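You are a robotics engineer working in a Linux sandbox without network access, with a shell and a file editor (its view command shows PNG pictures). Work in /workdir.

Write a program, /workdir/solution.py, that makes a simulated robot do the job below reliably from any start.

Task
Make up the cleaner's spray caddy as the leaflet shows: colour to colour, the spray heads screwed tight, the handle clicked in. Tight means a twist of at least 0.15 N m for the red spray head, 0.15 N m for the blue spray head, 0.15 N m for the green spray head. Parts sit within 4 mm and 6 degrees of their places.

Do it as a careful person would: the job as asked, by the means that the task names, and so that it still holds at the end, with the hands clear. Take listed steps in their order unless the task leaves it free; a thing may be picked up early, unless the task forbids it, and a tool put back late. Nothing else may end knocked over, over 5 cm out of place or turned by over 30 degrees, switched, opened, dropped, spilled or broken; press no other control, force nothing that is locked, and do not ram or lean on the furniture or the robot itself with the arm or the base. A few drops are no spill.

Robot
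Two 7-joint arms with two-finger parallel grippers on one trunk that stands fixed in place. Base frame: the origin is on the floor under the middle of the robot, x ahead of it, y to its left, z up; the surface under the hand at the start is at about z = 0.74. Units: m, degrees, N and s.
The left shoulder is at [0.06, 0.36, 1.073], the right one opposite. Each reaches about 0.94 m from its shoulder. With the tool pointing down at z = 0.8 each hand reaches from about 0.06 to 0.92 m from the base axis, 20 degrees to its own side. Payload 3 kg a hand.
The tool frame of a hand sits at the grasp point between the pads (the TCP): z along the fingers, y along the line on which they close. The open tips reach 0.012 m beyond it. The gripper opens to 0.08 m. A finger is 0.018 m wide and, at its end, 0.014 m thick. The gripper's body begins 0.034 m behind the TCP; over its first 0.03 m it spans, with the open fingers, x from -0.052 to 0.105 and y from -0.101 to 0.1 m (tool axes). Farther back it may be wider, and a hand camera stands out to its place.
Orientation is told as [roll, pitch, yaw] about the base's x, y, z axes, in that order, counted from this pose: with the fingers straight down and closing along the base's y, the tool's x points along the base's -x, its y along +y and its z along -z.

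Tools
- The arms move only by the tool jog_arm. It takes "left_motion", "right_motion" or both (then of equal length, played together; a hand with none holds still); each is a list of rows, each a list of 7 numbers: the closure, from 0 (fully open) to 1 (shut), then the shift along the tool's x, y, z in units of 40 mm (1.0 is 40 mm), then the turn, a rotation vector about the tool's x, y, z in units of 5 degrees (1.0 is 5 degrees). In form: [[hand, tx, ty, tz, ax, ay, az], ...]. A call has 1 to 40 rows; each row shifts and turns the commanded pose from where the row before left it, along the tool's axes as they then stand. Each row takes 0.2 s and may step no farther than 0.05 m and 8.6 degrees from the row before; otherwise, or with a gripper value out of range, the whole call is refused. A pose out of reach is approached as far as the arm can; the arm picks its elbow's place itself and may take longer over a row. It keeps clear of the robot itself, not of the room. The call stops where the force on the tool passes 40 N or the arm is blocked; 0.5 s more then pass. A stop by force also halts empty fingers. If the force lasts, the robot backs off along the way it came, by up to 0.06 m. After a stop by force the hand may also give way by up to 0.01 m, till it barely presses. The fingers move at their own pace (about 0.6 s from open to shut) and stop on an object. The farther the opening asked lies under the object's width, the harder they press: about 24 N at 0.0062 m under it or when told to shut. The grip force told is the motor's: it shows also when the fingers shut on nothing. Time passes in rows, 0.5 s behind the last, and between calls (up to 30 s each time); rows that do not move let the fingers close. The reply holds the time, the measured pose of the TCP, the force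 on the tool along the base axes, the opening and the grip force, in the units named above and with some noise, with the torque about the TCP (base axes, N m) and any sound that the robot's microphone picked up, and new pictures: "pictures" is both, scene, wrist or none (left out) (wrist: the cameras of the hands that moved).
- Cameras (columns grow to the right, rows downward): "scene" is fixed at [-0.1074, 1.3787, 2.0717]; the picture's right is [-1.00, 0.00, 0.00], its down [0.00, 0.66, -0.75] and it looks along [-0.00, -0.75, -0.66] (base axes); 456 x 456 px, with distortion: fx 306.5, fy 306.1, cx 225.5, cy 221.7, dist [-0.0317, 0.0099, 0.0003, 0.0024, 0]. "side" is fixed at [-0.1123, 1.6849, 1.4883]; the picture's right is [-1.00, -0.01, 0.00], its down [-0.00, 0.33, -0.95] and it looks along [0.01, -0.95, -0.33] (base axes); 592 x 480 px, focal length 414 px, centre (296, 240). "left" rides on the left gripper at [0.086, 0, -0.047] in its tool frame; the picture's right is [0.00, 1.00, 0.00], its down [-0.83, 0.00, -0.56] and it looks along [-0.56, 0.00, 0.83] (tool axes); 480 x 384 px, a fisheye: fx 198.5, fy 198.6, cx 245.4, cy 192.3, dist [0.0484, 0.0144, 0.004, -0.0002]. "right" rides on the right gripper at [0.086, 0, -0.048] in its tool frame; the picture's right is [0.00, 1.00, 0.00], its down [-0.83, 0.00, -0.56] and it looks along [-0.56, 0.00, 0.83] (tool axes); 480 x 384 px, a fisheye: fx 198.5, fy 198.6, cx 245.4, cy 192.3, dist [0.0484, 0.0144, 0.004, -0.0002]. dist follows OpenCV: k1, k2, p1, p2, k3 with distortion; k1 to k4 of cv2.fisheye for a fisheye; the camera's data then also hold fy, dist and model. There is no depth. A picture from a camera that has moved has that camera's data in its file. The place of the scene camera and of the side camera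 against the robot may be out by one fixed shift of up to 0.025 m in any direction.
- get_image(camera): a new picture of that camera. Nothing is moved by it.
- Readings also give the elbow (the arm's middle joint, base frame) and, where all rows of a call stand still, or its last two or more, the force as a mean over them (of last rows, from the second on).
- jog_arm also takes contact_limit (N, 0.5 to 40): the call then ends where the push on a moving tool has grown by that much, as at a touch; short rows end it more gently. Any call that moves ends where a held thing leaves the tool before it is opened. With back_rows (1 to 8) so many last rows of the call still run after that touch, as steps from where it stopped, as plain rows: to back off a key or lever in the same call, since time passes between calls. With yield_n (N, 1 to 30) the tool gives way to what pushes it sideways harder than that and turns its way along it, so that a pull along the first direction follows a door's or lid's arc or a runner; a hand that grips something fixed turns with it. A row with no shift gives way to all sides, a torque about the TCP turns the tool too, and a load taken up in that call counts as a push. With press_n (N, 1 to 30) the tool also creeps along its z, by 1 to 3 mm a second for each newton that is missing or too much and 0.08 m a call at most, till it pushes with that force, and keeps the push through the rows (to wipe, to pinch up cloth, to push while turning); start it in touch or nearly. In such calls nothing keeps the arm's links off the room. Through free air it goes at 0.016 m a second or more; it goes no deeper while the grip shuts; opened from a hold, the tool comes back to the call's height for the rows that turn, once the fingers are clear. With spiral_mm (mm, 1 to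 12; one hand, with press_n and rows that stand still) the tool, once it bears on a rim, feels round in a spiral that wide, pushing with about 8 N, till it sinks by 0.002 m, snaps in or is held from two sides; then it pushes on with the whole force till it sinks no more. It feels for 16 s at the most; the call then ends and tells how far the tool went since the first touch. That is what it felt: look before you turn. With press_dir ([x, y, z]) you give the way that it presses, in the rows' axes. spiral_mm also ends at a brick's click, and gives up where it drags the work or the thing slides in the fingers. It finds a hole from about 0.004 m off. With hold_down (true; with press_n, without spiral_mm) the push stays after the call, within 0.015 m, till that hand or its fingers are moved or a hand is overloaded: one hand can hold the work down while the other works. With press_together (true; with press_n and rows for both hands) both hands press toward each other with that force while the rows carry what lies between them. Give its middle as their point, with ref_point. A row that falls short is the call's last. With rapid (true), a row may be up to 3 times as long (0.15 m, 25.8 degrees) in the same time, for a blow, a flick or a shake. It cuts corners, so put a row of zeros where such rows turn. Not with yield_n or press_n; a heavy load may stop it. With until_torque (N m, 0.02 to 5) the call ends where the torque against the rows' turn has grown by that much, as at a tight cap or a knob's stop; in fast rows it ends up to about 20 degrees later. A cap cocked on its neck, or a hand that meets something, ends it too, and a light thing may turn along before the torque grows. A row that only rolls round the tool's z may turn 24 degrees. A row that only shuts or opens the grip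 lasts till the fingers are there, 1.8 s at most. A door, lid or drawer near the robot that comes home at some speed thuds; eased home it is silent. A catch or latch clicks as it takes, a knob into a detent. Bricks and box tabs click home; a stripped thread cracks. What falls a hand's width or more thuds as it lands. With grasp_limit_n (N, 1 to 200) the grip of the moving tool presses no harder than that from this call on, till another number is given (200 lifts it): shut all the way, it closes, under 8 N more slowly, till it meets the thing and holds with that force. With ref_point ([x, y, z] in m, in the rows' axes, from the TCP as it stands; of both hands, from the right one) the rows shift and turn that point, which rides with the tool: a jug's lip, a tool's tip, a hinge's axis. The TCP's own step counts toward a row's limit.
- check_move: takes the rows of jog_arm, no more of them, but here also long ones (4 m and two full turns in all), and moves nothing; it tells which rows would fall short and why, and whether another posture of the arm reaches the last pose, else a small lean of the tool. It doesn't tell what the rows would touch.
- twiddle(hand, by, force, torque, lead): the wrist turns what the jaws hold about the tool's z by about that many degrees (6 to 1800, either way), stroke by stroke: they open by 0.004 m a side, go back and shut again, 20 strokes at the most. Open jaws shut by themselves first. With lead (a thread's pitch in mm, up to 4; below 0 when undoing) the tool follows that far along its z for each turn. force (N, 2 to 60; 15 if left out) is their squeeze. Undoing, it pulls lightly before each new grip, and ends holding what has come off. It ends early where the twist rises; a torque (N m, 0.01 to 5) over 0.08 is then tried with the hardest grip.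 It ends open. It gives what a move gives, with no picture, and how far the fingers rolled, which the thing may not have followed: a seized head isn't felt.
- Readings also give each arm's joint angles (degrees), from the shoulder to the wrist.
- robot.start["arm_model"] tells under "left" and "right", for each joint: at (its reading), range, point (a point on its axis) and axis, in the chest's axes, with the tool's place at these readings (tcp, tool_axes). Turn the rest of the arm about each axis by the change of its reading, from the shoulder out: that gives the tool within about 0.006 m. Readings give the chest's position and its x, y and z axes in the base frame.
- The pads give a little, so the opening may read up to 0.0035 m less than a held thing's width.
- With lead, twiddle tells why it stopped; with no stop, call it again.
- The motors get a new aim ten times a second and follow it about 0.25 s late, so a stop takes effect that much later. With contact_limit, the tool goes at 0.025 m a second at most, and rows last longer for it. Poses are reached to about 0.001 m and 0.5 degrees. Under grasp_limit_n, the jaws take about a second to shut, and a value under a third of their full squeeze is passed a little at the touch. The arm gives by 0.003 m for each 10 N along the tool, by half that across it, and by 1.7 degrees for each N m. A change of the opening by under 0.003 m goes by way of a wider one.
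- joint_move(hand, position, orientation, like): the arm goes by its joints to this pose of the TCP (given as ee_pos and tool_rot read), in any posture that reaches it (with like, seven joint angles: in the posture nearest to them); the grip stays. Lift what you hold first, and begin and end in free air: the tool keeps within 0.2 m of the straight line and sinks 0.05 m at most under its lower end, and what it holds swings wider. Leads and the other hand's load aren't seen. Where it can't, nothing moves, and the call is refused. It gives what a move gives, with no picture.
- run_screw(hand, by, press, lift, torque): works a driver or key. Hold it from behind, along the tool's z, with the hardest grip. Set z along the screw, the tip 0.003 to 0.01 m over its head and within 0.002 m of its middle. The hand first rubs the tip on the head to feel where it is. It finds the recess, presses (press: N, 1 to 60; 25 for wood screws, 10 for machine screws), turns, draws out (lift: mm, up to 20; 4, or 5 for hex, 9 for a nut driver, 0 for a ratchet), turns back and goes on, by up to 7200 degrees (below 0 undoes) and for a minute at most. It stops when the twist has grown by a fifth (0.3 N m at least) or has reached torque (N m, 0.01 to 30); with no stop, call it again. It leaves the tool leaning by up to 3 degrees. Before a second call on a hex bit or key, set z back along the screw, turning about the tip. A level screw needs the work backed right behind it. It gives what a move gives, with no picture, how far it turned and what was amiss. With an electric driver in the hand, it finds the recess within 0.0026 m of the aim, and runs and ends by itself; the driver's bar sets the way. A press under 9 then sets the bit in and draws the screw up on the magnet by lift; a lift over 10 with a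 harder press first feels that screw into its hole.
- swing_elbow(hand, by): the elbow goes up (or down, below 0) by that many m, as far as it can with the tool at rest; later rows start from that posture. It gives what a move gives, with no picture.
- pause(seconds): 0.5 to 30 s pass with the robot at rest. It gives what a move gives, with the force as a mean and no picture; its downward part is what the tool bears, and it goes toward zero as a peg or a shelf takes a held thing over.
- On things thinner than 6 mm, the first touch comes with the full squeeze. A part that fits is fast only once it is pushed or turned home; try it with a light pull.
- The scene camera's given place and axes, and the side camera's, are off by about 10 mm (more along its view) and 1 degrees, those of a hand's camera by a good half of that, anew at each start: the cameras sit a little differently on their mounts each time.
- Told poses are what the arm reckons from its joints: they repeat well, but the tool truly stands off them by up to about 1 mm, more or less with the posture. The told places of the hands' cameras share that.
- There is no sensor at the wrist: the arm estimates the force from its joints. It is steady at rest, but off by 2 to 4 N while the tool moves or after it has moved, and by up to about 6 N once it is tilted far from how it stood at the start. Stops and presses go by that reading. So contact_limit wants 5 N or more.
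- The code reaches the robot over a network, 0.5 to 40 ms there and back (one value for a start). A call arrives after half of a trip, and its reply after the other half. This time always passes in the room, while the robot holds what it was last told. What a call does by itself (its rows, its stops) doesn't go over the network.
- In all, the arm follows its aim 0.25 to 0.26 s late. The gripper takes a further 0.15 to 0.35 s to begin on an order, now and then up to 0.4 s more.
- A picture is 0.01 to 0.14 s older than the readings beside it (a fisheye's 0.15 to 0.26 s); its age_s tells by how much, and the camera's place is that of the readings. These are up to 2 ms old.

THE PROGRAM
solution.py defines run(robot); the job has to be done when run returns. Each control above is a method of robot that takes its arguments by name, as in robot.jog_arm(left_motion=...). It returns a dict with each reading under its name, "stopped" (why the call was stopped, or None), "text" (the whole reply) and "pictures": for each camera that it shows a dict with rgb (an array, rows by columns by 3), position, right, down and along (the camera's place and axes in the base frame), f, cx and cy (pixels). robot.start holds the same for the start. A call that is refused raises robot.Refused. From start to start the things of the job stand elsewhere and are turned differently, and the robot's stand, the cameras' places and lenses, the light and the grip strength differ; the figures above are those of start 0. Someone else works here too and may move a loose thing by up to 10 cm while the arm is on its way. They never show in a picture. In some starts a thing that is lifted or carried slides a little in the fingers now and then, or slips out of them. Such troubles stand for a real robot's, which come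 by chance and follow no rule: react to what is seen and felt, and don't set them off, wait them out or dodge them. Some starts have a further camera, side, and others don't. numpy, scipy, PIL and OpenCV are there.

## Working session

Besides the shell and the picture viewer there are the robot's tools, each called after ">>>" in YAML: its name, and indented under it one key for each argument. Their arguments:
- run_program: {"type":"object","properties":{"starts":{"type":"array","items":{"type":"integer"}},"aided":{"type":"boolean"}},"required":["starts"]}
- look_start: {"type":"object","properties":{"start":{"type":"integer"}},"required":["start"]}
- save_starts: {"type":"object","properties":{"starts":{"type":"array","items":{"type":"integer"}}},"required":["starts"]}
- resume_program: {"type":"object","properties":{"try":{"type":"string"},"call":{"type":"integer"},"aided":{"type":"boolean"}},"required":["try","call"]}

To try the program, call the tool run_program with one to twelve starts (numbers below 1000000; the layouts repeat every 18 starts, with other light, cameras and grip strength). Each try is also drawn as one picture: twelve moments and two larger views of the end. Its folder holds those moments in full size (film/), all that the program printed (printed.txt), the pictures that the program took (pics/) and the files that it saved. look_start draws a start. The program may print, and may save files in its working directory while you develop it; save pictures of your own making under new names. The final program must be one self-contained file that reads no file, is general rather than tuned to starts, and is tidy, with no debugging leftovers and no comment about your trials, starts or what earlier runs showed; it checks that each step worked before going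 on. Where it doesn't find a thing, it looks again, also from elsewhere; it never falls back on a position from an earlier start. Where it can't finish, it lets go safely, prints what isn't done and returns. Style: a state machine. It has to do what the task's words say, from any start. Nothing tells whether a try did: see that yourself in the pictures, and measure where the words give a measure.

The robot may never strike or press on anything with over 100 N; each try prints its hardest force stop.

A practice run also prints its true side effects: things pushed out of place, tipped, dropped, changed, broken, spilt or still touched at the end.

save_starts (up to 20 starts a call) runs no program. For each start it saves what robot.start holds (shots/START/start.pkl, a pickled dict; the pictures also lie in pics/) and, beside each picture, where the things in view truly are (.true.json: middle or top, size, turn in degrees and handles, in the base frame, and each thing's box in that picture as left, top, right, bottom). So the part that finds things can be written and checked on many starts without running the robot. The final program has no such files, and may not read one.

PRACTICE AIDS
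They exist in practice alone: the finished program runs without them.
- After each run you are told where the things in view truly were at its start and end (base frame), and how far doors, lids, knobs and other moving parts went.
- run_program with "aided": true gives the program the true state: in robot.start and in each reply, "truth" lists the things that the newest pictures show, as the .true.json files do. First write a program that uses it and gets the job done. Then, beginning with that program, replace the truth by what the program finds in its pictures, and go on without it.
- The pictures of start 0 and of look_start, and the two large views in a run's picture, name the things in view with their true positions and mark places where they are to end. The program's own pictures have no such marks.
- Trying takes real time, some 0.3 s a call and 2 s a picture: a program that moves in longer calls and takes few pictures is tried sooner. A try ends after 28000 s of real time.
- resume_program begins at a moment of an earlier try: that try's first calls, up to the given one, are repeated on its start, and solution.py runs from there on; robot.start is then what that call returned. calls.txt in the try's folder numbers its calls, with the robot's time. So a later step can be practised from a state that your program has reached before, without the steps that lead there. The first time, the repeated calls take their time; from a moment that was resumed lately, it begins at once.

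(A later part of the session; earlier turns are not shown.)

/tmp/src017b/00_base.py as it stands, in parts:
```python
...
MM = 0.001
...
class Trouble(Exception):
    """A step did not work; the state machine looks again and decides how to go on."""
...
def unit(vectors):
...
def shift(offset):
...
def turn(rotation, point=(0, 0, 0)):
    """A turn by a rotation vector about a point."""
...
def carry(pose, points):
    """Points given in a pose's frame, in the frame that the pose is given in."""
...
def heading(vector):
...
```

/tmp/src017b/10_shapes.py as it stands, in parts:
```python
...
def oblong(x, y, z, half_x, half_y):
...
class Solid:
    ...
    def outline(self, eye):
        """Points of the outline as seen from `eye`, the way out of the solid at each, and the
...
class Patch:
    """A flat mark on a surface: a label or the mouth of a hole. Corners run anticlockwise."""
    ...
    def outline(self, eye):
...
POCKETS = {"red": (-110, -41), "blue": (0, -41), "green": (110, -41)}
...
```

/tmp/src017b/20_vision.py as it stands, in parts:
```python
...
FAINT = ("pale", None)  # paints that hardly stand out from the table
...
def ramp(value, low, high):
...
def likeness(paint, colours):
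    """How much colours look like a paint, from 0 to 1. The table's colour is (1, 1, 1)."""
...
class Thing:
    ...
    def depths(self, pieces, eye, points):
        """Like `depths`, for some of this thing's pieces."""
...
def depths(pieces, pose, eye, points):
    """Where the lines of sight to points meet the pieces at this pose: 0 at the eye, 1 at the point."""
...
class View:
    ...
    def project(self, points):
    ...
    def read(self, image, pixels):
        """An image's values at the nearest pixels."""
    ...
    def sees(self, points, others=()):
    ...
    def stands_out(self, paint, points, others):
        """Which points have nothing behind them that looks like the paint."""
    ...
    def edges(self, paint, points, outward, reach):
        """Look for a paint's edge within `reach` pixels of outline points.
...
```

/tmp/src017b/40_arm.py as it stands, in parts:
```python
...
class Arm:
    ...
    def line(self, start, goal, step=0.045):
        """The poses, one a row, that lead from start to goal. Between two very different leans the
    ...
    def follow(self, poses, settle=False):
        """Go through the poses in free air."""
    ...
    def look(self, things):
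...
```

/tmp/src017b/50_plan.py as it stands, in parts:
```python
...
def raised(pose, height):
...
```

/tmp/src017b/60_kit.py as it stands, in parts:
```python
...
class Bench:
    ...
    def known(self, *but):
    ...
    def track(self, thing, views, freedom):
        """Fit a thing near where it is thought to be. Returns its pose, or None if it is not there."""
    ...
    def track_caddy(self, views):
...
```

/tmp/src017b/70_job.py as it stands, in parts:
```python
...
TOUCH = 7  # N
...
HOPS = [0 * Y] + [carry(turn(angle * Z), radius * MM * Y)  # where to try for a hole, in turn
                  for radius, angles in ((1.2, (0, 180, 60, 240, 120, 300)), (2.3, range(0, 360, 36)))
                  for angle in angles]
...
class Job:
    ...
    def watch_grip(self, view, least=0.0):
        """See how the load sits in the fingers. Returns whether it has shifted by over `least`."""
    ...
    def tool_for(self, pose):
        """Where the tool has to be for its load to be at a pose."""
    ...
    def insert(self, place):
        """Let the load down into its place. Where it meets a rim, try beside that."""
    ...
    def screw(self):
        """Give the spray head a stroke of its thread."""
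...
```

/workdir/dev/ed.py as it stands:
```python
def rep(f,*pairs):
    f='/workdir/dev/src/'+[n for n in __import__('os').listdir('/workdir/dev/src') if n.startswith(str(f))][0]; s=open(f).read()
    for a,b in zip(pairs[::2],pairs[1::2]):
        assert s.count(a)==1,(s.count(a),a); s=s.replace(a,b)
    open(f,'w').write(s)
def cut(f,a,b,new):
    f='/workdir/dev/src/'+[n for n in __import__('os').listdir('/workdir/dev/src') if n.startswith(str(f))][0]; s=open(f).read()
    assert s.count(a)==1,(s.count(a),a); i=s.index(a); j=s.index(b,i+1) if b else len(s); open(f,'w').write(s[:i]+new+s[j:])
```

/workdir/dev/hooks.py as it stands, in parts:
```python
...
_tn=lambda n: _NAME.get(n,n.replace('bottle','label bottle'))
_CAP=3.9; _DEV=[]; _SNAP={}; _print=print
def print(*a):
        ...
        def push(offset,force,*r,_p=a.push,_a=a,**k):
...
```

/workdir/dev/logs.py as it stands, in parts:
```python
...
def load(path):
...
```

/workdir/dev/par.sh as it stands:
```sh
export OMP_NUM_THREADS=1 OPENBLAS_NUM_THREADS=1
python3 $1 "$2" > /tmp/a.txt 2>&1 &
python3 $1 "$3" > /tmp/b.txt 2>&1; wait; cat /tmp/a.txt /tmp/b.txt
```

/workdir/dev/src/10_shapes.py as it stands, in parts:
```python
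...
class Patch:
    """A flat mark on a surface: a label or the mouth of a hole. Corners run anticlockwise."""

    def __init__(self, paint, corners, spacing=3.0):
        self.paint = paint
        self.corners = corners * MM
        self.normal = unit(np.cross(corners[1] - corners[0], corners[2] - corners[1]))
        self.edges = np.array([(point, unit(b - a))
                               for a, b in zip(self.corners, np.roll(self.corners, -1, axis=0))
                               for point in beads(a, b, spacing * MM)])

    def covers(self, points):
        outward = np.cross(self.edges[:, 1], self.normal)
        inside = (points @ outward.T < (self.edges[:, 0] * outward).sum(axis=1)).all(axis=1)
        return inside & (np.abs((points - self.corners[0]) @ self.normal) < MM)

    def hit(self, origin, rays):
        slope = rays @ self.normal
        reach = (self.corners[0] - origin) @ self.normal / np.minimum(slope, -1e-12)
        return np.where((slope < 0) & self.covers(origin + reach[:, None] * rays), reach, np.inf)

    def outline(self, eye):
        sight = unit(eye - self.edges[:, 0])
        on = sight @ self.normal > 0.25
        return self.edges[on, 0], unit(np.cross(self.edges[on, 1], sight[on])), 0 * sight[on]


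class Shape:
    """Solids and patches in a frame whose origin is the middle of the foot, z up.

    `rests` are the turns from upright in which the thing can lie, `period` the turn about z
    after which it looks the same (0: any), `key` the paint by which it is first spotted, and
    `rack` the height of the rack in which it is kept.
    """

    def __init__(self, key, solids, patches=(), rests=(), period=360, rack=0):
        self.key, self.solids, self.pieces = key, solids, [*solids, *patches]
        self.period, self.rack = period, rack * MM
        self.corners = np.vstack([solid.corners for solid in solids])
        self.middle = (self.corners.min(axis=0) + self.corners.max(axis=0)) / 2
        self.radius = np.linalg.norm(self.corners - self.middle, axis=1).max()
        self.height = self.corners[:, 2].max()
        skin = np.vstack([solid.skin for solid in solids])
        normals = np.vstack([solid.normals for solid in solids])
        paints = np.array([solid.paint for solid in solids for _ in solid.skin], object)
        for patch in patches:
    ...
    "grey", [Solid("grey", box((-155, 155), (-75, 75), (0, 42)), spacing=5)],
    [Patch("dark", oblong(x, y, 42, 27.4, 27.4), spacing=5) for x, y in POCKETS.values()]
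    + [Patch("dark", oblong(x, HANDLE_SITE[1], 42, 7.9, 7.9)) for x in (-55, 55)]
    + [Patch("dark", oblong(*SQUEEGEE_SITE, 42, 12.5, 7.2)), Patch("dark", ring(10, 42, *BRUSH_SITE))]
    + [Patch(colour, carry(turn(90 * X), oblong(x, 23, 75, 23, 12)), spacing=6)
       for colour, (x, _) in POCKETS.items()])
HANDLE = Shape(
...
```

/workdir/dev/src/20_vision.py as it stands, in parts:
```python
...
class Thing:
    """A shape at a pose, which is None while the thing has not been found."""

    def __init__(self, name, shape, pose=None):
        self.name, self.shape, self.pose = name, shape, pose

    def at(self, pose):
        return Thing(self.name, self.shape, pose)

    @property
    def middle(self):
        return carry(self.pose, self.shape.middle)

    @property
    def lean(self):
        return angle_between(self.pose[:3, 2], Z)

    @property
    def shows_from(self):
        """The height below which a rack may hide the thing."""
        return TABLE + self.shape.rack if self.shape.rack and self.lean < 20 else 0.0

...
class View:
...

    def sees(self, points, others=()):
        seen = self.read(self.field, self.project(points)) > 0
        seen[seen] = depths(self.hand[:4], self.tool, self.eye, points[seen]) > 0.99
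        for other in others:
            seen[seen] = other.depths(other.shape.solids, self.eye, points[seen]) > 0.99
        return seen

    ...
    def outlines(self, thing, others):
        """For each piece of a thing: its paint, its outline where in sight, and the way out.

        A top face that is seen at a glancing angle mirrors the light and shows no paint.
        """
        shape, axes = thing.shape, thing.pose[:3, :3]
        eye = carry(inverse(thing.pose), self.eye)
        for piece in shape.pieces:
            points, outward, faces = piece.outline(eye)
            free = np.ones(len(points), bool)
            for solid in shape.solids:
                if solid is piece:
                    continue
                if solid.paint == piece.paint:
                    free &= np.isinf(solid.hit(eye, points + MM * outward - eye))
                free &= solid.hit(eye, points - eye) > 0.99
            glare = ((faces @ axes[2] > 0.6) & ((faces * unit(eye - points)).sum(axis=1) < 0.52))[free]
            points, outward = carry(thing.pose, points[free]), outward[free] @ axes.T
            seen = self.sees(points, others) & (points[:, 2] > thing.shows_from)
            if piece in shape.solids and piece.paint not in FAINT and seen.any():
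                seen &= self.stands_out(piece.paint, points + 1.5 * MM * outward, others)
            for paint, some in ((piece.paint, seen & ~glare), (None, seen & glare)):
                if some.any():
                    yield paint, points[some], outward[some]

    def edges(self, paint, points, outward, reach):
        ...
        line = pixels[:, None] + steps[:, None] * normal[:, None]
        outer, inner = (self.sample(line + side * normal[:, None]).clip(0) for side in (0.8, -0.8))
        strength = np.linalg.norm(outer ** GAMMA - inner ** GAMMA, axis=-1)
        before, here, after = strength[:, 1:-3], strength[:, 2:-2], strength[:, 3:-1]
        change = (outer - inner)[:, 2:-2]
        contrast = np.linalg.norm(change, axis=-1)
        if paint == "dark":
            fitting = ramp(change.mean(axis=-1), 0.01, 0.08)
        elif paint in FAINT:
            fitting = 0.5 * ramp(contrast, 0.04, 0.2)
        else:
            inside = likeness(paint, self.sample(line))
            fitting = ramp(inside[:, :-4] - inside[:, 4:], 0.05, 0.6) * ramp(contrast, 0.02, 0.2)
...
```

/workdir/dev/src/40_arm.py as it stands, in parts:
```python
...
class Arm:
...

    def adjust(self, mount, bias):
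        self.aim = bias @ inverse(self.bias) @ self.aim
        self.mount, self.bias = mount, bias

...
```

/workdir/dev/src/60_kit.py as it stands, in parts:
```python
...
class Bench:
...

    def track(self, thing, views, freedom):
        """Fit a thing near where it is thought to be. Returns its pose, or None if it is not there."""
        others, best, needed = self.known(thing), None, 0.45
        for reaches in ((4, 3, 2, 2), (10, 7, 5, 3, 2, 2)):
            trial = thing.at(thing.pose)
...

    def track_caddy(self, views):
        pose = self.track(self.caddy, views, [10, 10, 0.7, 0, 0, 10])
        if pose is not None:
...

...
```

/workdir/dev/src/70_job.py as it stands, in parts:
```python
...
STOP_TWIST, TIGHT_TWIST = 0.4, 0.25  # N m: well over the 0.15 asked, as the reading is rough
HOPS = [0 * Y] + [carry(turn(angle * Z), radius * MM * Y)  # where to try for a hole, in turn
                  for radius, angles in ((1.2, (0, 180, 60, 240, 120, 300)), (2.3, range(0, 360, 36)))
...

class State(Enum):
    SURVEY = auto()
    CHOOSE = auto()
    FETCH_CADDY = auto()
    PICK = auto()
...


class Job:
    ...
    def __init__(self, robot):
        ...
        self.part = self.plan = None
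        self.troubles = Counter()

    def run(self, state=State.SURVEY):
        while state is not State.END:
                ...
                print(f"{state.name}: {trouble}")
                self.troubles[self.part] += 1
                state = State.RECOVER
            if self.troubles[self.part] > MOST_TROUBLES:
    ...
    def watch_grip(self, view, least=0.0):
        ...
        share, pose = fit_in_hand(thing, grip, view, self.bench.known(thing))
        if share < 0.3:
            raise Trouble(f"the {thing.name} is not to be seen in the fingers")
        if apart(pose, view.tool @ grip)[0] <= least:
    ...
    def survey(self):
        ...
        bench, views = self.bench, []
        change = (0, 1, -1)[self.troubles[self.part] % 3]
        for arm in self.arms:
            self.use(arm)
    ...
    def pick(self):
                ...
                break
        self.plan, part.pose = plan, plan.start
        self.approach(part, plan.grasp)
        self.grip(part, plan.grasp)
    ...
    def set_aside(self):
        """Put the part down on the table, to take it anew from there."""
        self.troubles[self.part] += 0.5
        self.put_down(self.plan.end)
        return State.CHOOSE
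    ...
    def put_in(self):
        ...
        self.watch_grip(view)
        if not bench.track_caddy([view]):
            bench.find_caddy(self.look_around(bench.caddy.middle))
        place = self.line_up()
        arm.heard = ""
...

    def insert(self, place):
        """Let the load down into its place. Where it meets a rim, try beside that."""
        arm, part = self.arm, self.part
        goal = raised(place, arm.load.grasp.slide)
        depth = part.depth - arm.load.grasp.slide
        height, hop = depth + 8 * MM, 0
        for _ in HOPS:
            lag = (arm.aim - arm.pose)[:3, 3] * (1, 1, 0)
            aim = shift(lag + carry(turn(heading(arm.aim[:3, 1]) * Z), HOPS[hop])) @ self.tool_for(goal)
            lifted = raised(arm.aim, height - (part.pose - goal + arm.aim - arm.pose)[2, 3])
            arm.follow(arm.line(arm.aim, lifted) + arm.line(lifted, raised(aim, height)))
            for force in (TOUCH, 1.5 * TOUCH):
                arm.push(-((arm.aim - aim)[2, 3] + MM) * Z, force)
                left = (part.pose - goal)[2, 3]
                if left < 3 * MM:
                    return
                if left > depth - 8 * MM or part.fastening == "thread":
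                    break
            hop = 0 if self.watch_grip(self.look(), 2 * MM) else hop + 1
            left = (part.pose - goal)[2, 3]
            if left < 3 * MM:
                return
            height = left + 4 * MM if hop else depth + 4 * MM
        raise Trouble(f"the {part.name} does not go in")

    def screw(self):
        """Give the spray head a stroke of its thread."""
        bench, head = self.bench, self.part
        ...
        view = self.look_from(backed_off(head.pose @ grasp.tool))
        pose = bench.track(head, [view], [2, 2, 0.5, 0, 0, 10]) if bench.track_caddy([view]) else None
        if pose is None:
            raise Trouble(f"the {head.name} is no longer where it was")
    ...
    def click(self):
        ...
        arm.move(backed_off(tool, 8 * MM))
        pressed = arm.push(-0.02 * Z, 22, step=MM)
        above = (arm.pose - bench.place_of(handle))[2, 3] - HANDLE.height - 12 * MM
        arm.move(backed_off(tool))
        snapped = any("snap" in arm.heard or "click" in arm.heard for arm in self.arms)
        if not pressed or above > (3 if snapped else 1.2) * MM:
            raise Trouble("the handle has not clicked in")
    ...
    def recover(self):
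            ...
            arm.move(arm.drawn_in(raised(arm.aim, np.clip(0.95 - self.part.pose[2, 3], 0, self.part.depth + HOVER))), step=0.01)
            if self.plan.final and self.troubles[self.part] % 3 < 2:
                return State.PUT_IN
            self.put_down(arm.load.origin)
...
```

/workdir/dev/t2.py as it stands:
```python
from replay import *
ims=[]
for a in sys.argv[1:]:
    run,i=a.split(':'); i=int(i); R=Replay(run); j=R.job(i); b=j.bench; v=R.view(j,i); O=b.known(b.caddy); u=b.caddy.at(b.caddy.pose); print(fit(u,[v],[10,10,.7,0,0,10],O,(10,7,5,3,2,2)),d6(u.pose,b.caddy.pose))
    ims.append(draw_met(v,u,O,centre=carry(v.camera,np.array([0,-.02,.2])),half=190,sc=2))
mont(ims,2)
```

View /workdir/view/a.png

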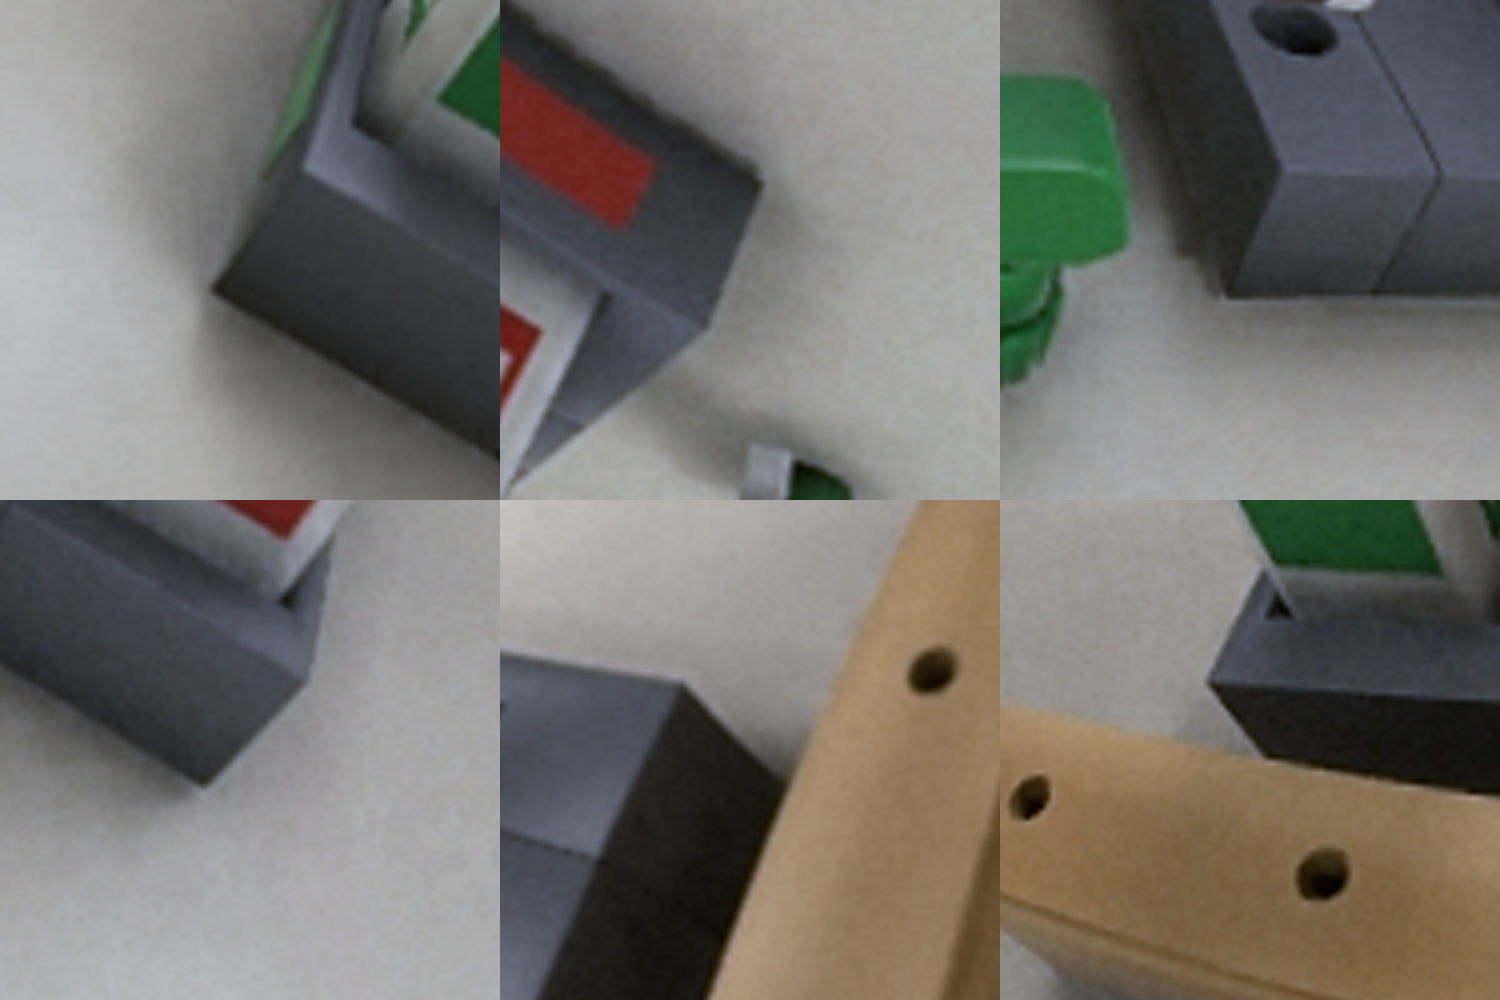

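```bash
cd /workdir/dev; export OMP_NUM_THREADS=1 OPENBLAS_NUM_THREADS=1; python3 - <<'E'
from ed import *
rep(20,'''        elif paint in FAINT:
            fitting = 0.5''','''        elif paint == "grey":  # its shaded sides look black
            fitting = ramp(change.mean(axis=-1), 0.03, 0.15) * ramp(inner[:, 1:-3].mean(axis=-1), 0.9, 0.7)
        elif paint in FAINT:
            fitting = 0.5''')
E
python3 t3.py
```

```text
['corner'] 821 out,up [-0.3  0. ] mad 0.21 []
['label', '0'] 127 out,up [-1.02  0.42] mad 0.28 []
['label', '11.0'] 157 out,up [0.33 4.04] mad 0.2 []
['label', '35.0'] 249 out,up [ 0.13 -2.72] mad 0.49 []
['pocket', '-68.4'] 4436 out,up [ 0.12 -0.16] mad 0.18 []
['pocket', '-13.6'] 4440 out,up [ 0.08 -0.53] mad 0.17 []
['pocket', '0'] 8837 out,up [-0.   -0.37] mad 0.17 []
['small', '-2'] 3098 out,up [ 0.05  0.72 -0.03  0.06] mad 0.13 []
['small', '-1'] 2643 out,up [ 0.04 -0.08  0.01  0.05] mad 0.12 []
['small', '1'] 2725 out,up [ 0.05 -0.09  0.01  0.06] mad 0.13 []
['small', '2'] 3427 out,up [ 0.01  0.06 -0.24 -0.03] mad 0.14 []
['x', '-155.0', '0.0'] 132 out,up [-0.97  1.31] mad 0.43 [(0, -0.3)]
['x', '-155.0', '42.0'] 2196 out,up [0.09 0.1 ] mad 0.1 [(15, 0.2), (30, 0.1), (45, 0.2)]
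['x', '155.0', '0.0'] 91 out,up [-0.24  2.77] mad 0.32 []
['x', '155.0', '42.0'] 2007 out,up [-0.08  0.16] mad 0.1 [(0, 0.1), (15, -0.1), (30, 0.1), (45, 0.0)]
['y', '-75.0', '0.0'] 1149 out,up [-1.21  1.94] mad 0.67 [(-15, -3.2), (0, -1.4)]
['y', '-75.0', '42.0'] 5182 out,up [0.04 0.01] mad 0.15 [(0, -0.0), (15, -0.0), (30, 0.1), (45, -0.1)]
['y', '75.0', '0.0'] 911 out,up [-3.64 -6.69] mad 0.29 [(-15, -1.4), (0, -2.8)]
['y', '75.0', '42.0'] 4082 out,up [0.13 0.3 ] mad 0.15 [(0, 0.1), (15, 0.2), (30, 0.2), (45, 0.3)]
```

```bash
cd /workdir/dev; export OMP_NUM_THREADS=1 OPENBLAS_NUM_THREADS=1; python3 - <<'E'
from ed import *
rep(20,'''        elif paint == "grey":  # its shaded sides look black
            fitting = ramp(change.mean(axis=-1), 0.03, 0.15) * ramp(inner[:, 1:-3].mean(axis=-1), 0.9, 0.7)
''','''        elif paint == "grey":
            fitting = ramp(likeness(paint, inner[:, 1:-3]), 0, 0.5) * ramp(contrast, 0.03, 0.2)
''',
'''        for piece in shape.pieces:
            points, outward, faces = piece.outline(eye)''','''        for piece in shape.traced:
            points, outward, faces = piece.outline(eye)''',
'''                if solid.paint == piece.paint:
''','''                if solid.paint == piece.paint and solid in shape.traced:
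''')
rep(10,'''    `rack` the height of the rack in which it is kept.
    """

    def __init__(self, key, solids, patches=(), rests=(), period=360, rack=0):
        self.key, self.solids, self.pieces = key, solids, [*solids, *patches]
''','''    `rack` the height of the rack in which it is kept. A `glossy` thing mirrors the table in its
    sides, so only its patches are traced in a picture.
    """

    def __init__(self, key, solids, patches=(), rests=(), period=360, rack=0, glossy=False):
        self.key, self.solids, self.pieces = key, solids, [*solids, *patches]
        self.traced = patches if glossy else self.pieces
''',
'''    [Patch("dark", oblong(x, y, 42, 27.4, 27.4), spacing=5) for x, y in POCKETS.values()]
''','''    [Patch("grey", oblong(0, 0, 42, 155, 75), spacing=5)]
    + [Patch("dark", oblong(x, y, 42, 27.4, 27.4), spacing=5) for x, y in POCKETS.values()]
''','''oblong(x, 23, 75, 23, 12)), spacing=6)
       for colour, (x, _) in POCKETS.items()])''','''oblong(x, 23.5, 75, 22.3, 9.5)), spacing=6)
       for colour, (x, _) in POCKETS.items()], glossy=True)''')
E
python3 t3.py; sh par.sh t1.py 0 1
```

```text
['label', '0'] 466 out,up [-0.2   0.21] mad 0.32 []
['pocket', '-68.4'] 4435 out,up [ 0.12 -0.16] mad 0.18 []
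['pocket', '-13.6'] 4441 out,up [ 0.09 -0.54] mad 0.17 []
['pocket', '0'] 8837 out,up [-0.   -0.37] mad 0.17 []
['small', '-2'] 3098 out,up [ 0.05  0.71 -0.03  0.06] mad 0.13 []
['small', '-1'] 2643 out,up [ 0.04 -0.08  0.01  0.05] mad 0.12 []
['small', '1'] 2725 out,up [ 0.05 -0.09  0.    0.06] mad 0.13 []
['small', '2'] 3427 out,up [ 0.01  0.05 -0.24 -0.02] mad 0.14 []
['x', '-155.0', '42.0'] 3335 out,up [-0.17  0.45] mad 0.15 [(-30, -0.4), (-15, -0.9), (0, -0.3), (15, 0.1), (30, 0.0), (45, 0.2)]
['x', '155.0', '42.0'] 3532 out,up [-0.19  0.28] mad 0.12 [(-30, -0.2), (-15, -0.5), (0, -0.1), (15, -0.1), (30, -0.0), (45, 0.0)]
['y', '-75.0', '42.0'] 7888 out,up [-0.29  0.67] mad 0.25 [(-30, -0.8), (-15, -0.9), (0, -0.1), (15, -0.0), (30, 0.0), (45, -0.1)]
['y', '75.0', '42.0'] 7215 out,up [-0.2   0.79] mad 0.2 [(-30, -0.4), (-15, -0.5), (0, -0.4), (15, 0.2), (30, 0.2), (45, 0.2)]
017_start16 575 put_in 0 squeegee 0.53
017_start16 650 put_in 0 squeegee 0.5
017_start3 429 screw 0 green spray head 0.54
('put_in', 0) 67 [0.5  0.6  0.66 0.77] [0.24 0.31 0.35 0.43]
('put_in', 1) 67 [0.6  0.66 0.71 0.78] [0.22 0.32 0.35 0.42]
('screw', 0) 78 [0.54 0.58 0.62 0.73] [0.26 0.34 0.37 0.39]
017_start10 525 put_in 0 green spray head 0.4
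017_start10 527 put_in 1 green spray head 0.51
017_start10 532 put_in 0 green spray head 0.44
017_start10 534 put_in 1 green spray head 0.44
017_start10 599 put_in 0 green spray head 0.47
017_start10 601 put_in 1 green spray head 0.52
017_start10 606 put_in 0 green spray head 0.48
017_start10 608 put_in 1 green spray head 0.45
017_start10 611 put_in 0 green spray head 0.46
017_start10 613 put_in 1 green spray head 0.47
017_start7 349 put_in 1 green spray head 0.49
017_start7 422 put_in 1 green spray head 0.47
017_start7 479 screw 0 green spray head 0.54
('put_in', 0) 72 [0.4  0.46 0.57 0.77] [0.27 0.36 0.38 0.4 ]
('put_in', 1) 71 [0.44 0.47 0.64 0.79] [0.25 0.37 0.39 0.42]
('screw', 0) 85 [0.54 0.59 0.65 0.75] [0.3  0.37 0.42 0.45]
```

```bash
cd /workdir/dev; export OMP_NUM_THREADS=1 OPENBLAS_NUM_THREADS=1; python3 - <<'E'
from ed import *
rep(10,'''    """A flat mark on a surface: a label or the mouth of a hole. Corners run anticlockwise."""

    def __init__(self, paint, corners, spacing=3.0):
        self.paint = paint
''','''    """A face, a label or the mouth of a hole. Corners run anticlockwise.

    A `bevel` on the side towards the eye does not look like part of the face.
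    """

    def __init__(self, paint, corners, spacing=3.0, bevel=0.0):
        self.paint, self.bevel = paint, bevel * MM
''','''        return self.edges[on, 0], unit(np.cross(self.edges[on, 1], sight[on])), 0 * sight[on]
''','''        outward = np.cross(self.edges[:, 1], self.normal)
        inset = self.bevel * ramp((outward * sight).sum(axis=1, keepdims=True), -0.1, 0.2) * outward
        return (self.edges[:, 0] - inset)[on], unit(np.cross(self.edges[on, 1], sight[on])), 0 * sight[on]
''','155, 75), spacing=5)]\n    + [Patch("dark"','155, 75), spacing=5, bevel=0.7)]\n    + [Patch("dark"')
E
python3 t2.py 017_start10:525 017_start10:534 017_start16:650 017_start3:429
```

```text
0.3917930635512171 [-0.76  0.28  0.09 -0.    0.   -0.13]
0.4316754076638335 [-0.38  0.26  0.18 -0.   -0.    0.03]
0.4940775636427368 [-1.07  1.93  0.06  0.   -0.    0.07]
0.5365499199686035 [-0.69 -0.52  0.16  0.   -0.   -0.41]
```

View /workdir/view/a.png

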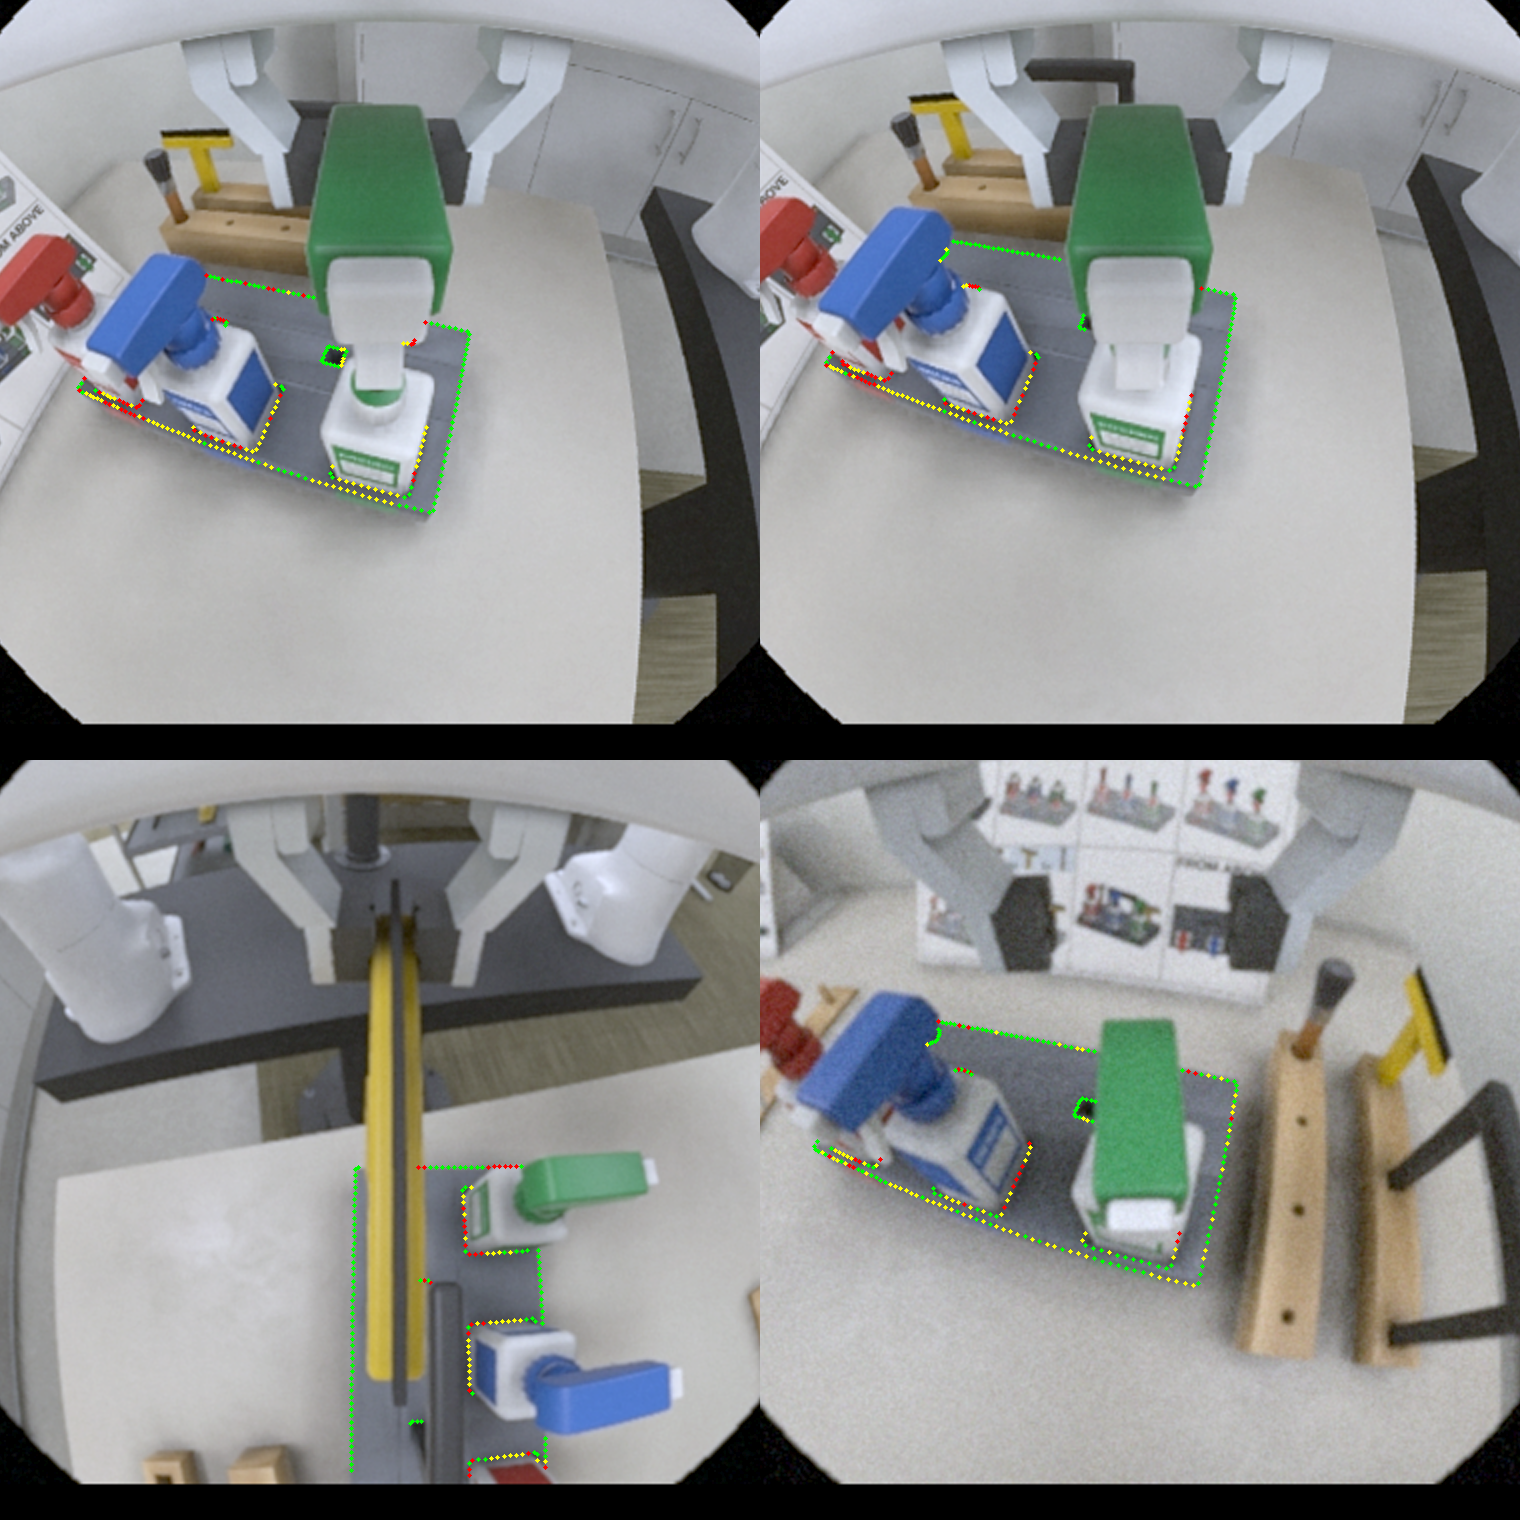

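```bash
cd /workdir/dev; export OMP_NUM_THREADS=1 OPENBLAS_NUM_THREADS=1; python3 - <<'E'
from ed import *
rep(20,'''    def sees(self, points, others=()):
        seen = self.read(self.field, self.project(points)) > 0
        seen[seen] = depths(self.hand[:4], self.tool, self.eye, points[seen]) > 0.99
        for other in others:
            seen[seen] = other.depths(other.shape.solids, self.eye, points[seen]) > 0.99
''','''    def sees(self, points, others=(), depth=0.99):
        seen = self.read(self.field, self.project(points)) > 0
        seen[seen] = depths(self.hand[:4], self.tool, self.eye, points[seen]) > depth
        for other in others:
            seen[seen] = other.depths(other.shape.solids, self.eye, points[seen]) > depth
''','''                seen &= self.stands_out(piece.paint, points + 1.5 * MM * outward, others)
''','''                seen &= self.stands_out(piece.paint, points + 1.5 * MM * outward, others)
            elif piece.paint == "dark":  # a hole is dark only while it is empty
                seen &= self.sees(points - 3 * MM * outward, others, 1.1)
''')
E
sh par.sh t1.py 0 1; cat k5.py; cat s1.py
```

```text
('put_in', 0) 67 [0.72 0.78 0.83 0.93] [0.24 0.31 0.34 0.45]
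('put_in', 1) 67 [0.76 0.79 0.83 0.92] [0.22 0.33 0.36 0.44]
('screw', 0) 78 [0.61 0.72 0.79 0.92] [0.26 0.33 0.37 0.43]
('put_in', 0) 72 [0.61 0.71 0.8  0.93] [0.26 0.36 0.38 0.41]
('put_in', 1) 71 [0.66 0.71 0.81 0.93] [0.26 0.34 0.37 0.47]
('screw', 0) 85 [0.71 0.81 0.85 0.92] [0.29 0.38 0.44 0.47]
from replay import *
import os
out=[]
for run in sorted(r for r in os.listdir('/workdir/runs') if r[:3] in('016','017'))[int(sys.argv[1])::2]:
    R=Replay(run); c=min(k[0] for k in R.S if k[1]=='choose'); j=Job(R); V=R.views(j,1,c); T=R.truth(c); cad=true_thing(T['spray caddy'])
    calibrate(j.bench.caddy,V); a1=[(a.mount,a.bias) for a in j.arms]; s1=fit(j.bench.caddy,V,[.01]*6,(),(2,)); e=d6(j.bench.caddy.pose,cad.pose)
    MOUNT_ERROR[:3]=[3,3,3]; fit(j.bench.caddy,V,[5,5,.1,0,0,3],(),(3,2,2),arms=j.arms); MOUNT_ERROR[:3]=[.1]*3
    print(run.ljust(12),f'{s1:.2f}',e[[0,1,2,5]],*[f"| {b[:3,3]/MM} free {(a.mount@inverse(m))[:3,3]/MM}" for a,(m,b) in zip(j.arms,a1)],flush=True)
    pickle.dump(a1,open(f'/workdir/runs/{run}/setting.pkl','wb'))
    out+=[(a.mount@inverse(m))[:3,3]/MM for a,(m,b) in zip(j.arms,a1)]
print(np.mean(out,0),np.std(out,0))
"""replay the first survey of runs: errors of every thing in its own frame"""
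from replay import *
for run in eval(sys.argv[1]):
    R=Replay(run); j=R.job(0); b=j.bench; end=min(c for c,s in R.S if c>0); vs=R.views(j,0,end); T=R.truth(end); t0=time.time()
    sc=calibrate(b.caddy,vs,j.arms); vs=R.views(j,0,end); sc=calibrate(b.caddy,vs,j.arms); b.find_caddy(vs)
    try: b.find_parts(vs)
    except Trouble as e: print(e)
    out=[]
    for t in b.known():
        u=T.get(tn(t.name)); O=b.known(t); near=nearest_views(vs,t.middle,6,O); s=fit(t.at(t.pose),near,[1]*6,O,(2,))
        out.append(f"{''.join(w[0] for w in t.name.split()) if ' ' in t.name else t.name[:3]} {s:.2f} %.1f %.1f %.1f"%tuple((t.middle-u['centre'])@(t.pose[:3,:3] if t.shape.period else np.eye(3))/MM)+(f' L{t.lean:.0f}/{u["tilt"]}' if abs(t.lean-u['tilt'])>1.2 else ''))
    print(run,f'{sc:.2f} {time.time()-t0:.0f}s',' | '.join(out),flush=True)
```

```bash
cd /workdir/dev; export OMP_NUM_THREADS=1 OPENBLAS_NUM_THREADS=1; python3 - <<'E'
from ed import *
rep(60,'''    def track(self, thing, views, freedom):''','''    def track(self, thing, views, freedom, needed=0.45):''','''        others, best, needed = self.known(thing), None, 0.45
''','''        others, best = self.known(thing), None
''','''[10, 10, 0.7, 0, 0, 10])''','''[10, 10, 0.7, 0, 0, 10], needed=0.54)''')
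E
sh par.sh k5.py 0 1 | cut -c1-150; python3 dr.py 01 | cut -c1-220 | tail -20
```

```text
016_start0   0.97 [0.23 0.64 0.01 0.02] | [0.19 0.31 0.08] free [-0.02  0.19  0.3 ] | [-0.18 -0.32 -0.15] free [0.34 0.4  0.28]
016_start12  0.95 [-0.65 -0.34 -0.09  0.11] | [-0.56 -0.07  0.48] free [0.31 0.41 0.22] | [0.56 0.08 0.54] free [ 0.2   0.98 -0.2 ]
016_start2   0.97 [0.15 0.1  0.   0.15] | [0.13 0.12 0.16] free [-0.53  0.12  0.16] | [-0.13 -0.12 -0.18] free [-0.12  0.06  0.19]
017_start1   0.97 [-0.63 -0.06 -0.05 -0.09] | [ 0.37 -0.03  0.98] free [ 0.11  0.22 -0.35] | [-0.36  0.03 -0.39] free [0.16 0.62 0.07]
017_start14  0.97 [-0.4   0.4   0.01  0.09] | [-0.2  -0.21 -0.1 ] free [-0.36  0.35  0.02] | [0.2  0.2  0.04] free [0.32 0.24 0.03]
017_start16  0.97 [-0.47  0.31 -0.03 -0.07] | [ 0.15 -0.04  0.22] free [-0.02  0.42 -0.01] | [-0.14  0.05  0.13] free [0.22 0.41 0.33]
017_start3   0.95 [-0.13 -0.02 -0.04 -0.16] | [ 0.56 -0.09  0.29] free [-0.06  0.75  0.08] | [-0.55  0.08  0.18] free [-0.33  0.8  -0.12]
017_start6   0.96 [-1.03  1.04 -0.06 -0.02] | [-0.31  0.74 -0.04] free [-0.13  0.79  0.16] | [ 0.32 -0.73  0.7 ] free [-0.17  0.77 -0.12]
017_start8   0.97 [-0.02 -0.33  0.    0.31] | [0.16 0.2  0.05] free [-0.11  0.21 -0.18] | [-0.15 -0.2  -0.06] free [-0.01  0.52 -0.06]
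[-0.01  0.46  0.04] [0.24 0.26 0.18]
016_start11  0.98 [-0.15  0.2  -0.02 -0.18] | [ 0.18 -0.1   0.07] free [-0.13 -0.18 -0.07] | [-0.19  0.11  0.1 ] free [0.14 0.16 0.45]
016_start15  0.95 [-0.06  0.16 -0.03  0.27] | [ 0.44 -0.32  0.51] free [ 0.16  0.35 -0.07] | [-0.45  0.32 -0.14] free [0.27 0.3  0.11]
016_start5   0.99 [-0.21 -0.31  0.03  0.32] | [-0.    0.13 -0.03] free [0.09 0.3  0.12] | [ 0.02 -0.13 -0.29] free [ 0.08  0.64 -0.23]
017_start10  0.96 [-0.15 -0.16  0.   -0.39] | [ 0.46 -0.05  0.37] free [-0.28  0.25  0.22] | [-0.46  0.04 -0.42] free [-0.19  0.04  0.18]
017_start15  0.95 [-0.02  0.1  -0.02  0.23] | [ 0.45 -0.19  0.39] free [ 0.06  0.26 -0.07] | [-0.46  0.19 -0.16] free [0.42 0.26 0.26]
017_start17  0.96 [ 0.49  0.48  0.02 -0.25] | [-0.07 -0.16  0.2 ] free [-0.19  0.63 -0.25] | [ 0.08  0.16 -0.47] free [ 0.08  0.49 -0.22]
017_start4   0.96 [ 0.14  0.17 -0.05 -0.18] | [-0.02 -0.34  0.18] free [-0.23  0.41  0.05] | [0.03 0.34 0.37] free [-0.19  0.65 -0.52]
017_start7   0.97 [-0.26 -0.14 -0.07 -0.35] | [-0.07 -0.24  0.37] free [-0.14  0.41  0.29] | [0.06 0.23 0.43] free [ 0.37  0.3  -0.07]
017_start9   0.97 [-0.19 -0.33 -0.01 -0.36] | [-0.06 -0.05  0.26] free [-0.15  0.42  0.23] | [ 0.07  0.04 -0.11] free [0.13 0.27 0.1 ]
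[0.02 0.33 0.03] [0.21 0.2  0.23]
017_start10 615 w 0.0235 after 30.3s [-0.03 -0.08  0.12] stopped in row 14 (left hand): the held thing left the tool; the commanded pose is now the measured one thud
017_start14 230 w 0.0238 after 3.3s [ 0.11 -0.1   0.12] stopped in row 9 (right hand): the held thing left the tool; the commanded pose is now the measured one None
017_start15 387 w 0.0237 after 3.1s [-0.02 -0.02  0.11] stopped in row 7 (left hand): the held thing left the tool; the commanded pose is now the measured one None
017_start16 487 w 0.0175 after 2.2s [-0.   -0.    0.06] stopped in row 6 (right hand): the held thing left the tool; the commanded pose is now the measured one None
```

```bash
cd /workdir/dev; export OMP_NUM_THREADS=1 OPENBLAS_NUM_THREADS=1; python3 - <<'E'
from ed import *
cut(70,'HOPS = [0 * Y]','\n\n\nclass State','''HOPS = [carry(turn(137.5 * k * Z), 0.55 * MM * k ** 0.5 * Y) for k in range(20)]  # a spiral round a hole
MOST_TROUBLES = 9  # for each part''')
rep(70,'''        self.troubles = Counter()
''','''        self.troubles = Counter()
        self.surveys = self.retries = 0
''','''        change = (0, 1, -1)[self.troubles[self.part] % 3]
''','''        change = (0, 1, -1)[self.surveys % 3]
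        self.surveys += 1
''','''        if share < 0.3:
''','''        if share < 0.2:
''','''        self.troubles[self.part] += 0.5
''','''        self.troubles[self.part] += 1
''','''        self.plan, part.pose = plan, plan.start
''','''        self.plan, part.pose, self.retries = plan, plan.start, 0
''','''            if self.plan.final and self.troubles[self.part] % 3 < 2:
''','''            self.retries += 1
            if self.plan.final and self.retries < 3:
''','''        pressed = arm.push(-0.02 * Z, 22, step=MM)
''','''        arm.push(-0.02 * Z, 22, step=MM)
''','''        if not pressed or above >''','''        if above >''',
'''        pose = bench.track(head, [view], [2, 2, 0.5, 0, 0, 10]) if bench.track_caddy([view]) else None
''','''        bench.track_caddy([view])
        pose = bench.track(head, [view], [2, 2, 0.5, 0, 0, 10])
''')
cut(70,'    def insert(self, place):','    def screw(self)','''    def insert(self, place):
        """Let the load down into its place. Where it meets a rim, try beside that."""
        arm, part = self.arm, self.part
        goal = raised(place, arm.load.grasp.slide)
        depth = part.depth - arm.load.grasp.slide
        height, hop, lags = depth + 15 * MM, 0, [arm.lag]
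        for _ in HOPS:
            aside = np.mean(lags, axis=0) * (1, 1, 0) + carry(turn(heading(arm.aim[:3, 1]) * Z), HOPS[hop])
            aim = shift(aside) @ self.tool_for(goal)
            lifted = raised(arm.aim, height - (part.pose - goal)[2, 3] - arm.lag[2])
            arm.follow(arm.line(arm.aim, lifted) + arm.line(lifted, raised(aim, height)))
            lags.append(arm.lag)
            for force, enough in ((TOUCH, 5.5 * MM), (1.5 * TOUCH, 14 * MM)):  # it may have slid in the grip
                arm.push(-((arm.aim - aim)[2, 3] + MM) * Z, force)
                left = (part.pose - goal)[2, 3]
                if left < min(enough, depth - 10 * MM):
                    return
                if left > depth - 8 * MM or part.fastening == "thread":
                    break
            hop = 0 if self.watch_grip(self.look(), 2 * MM) else hop + 1
            left = (part.pose - goal)[2, 3]
            if left < 3 * MM:
                return
            height = left + 4 * MM if hop else depth + 4 * MM
        raise Trouble(f"the {part.name} does not go in")

''')
rep(40,'''    def adjust(self, mount, bias):''','''    @property
    def lag(self):
        return (self.aim - self.pose)[:3, 3]

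    def adjust(self, mount, bias):''')
E
sed -i 's/_CAP=3.9/_CAP=4.9/' hooks.py; python3 build.py dev; cp -r src /tmp/src018
```

```text
(no output)
```

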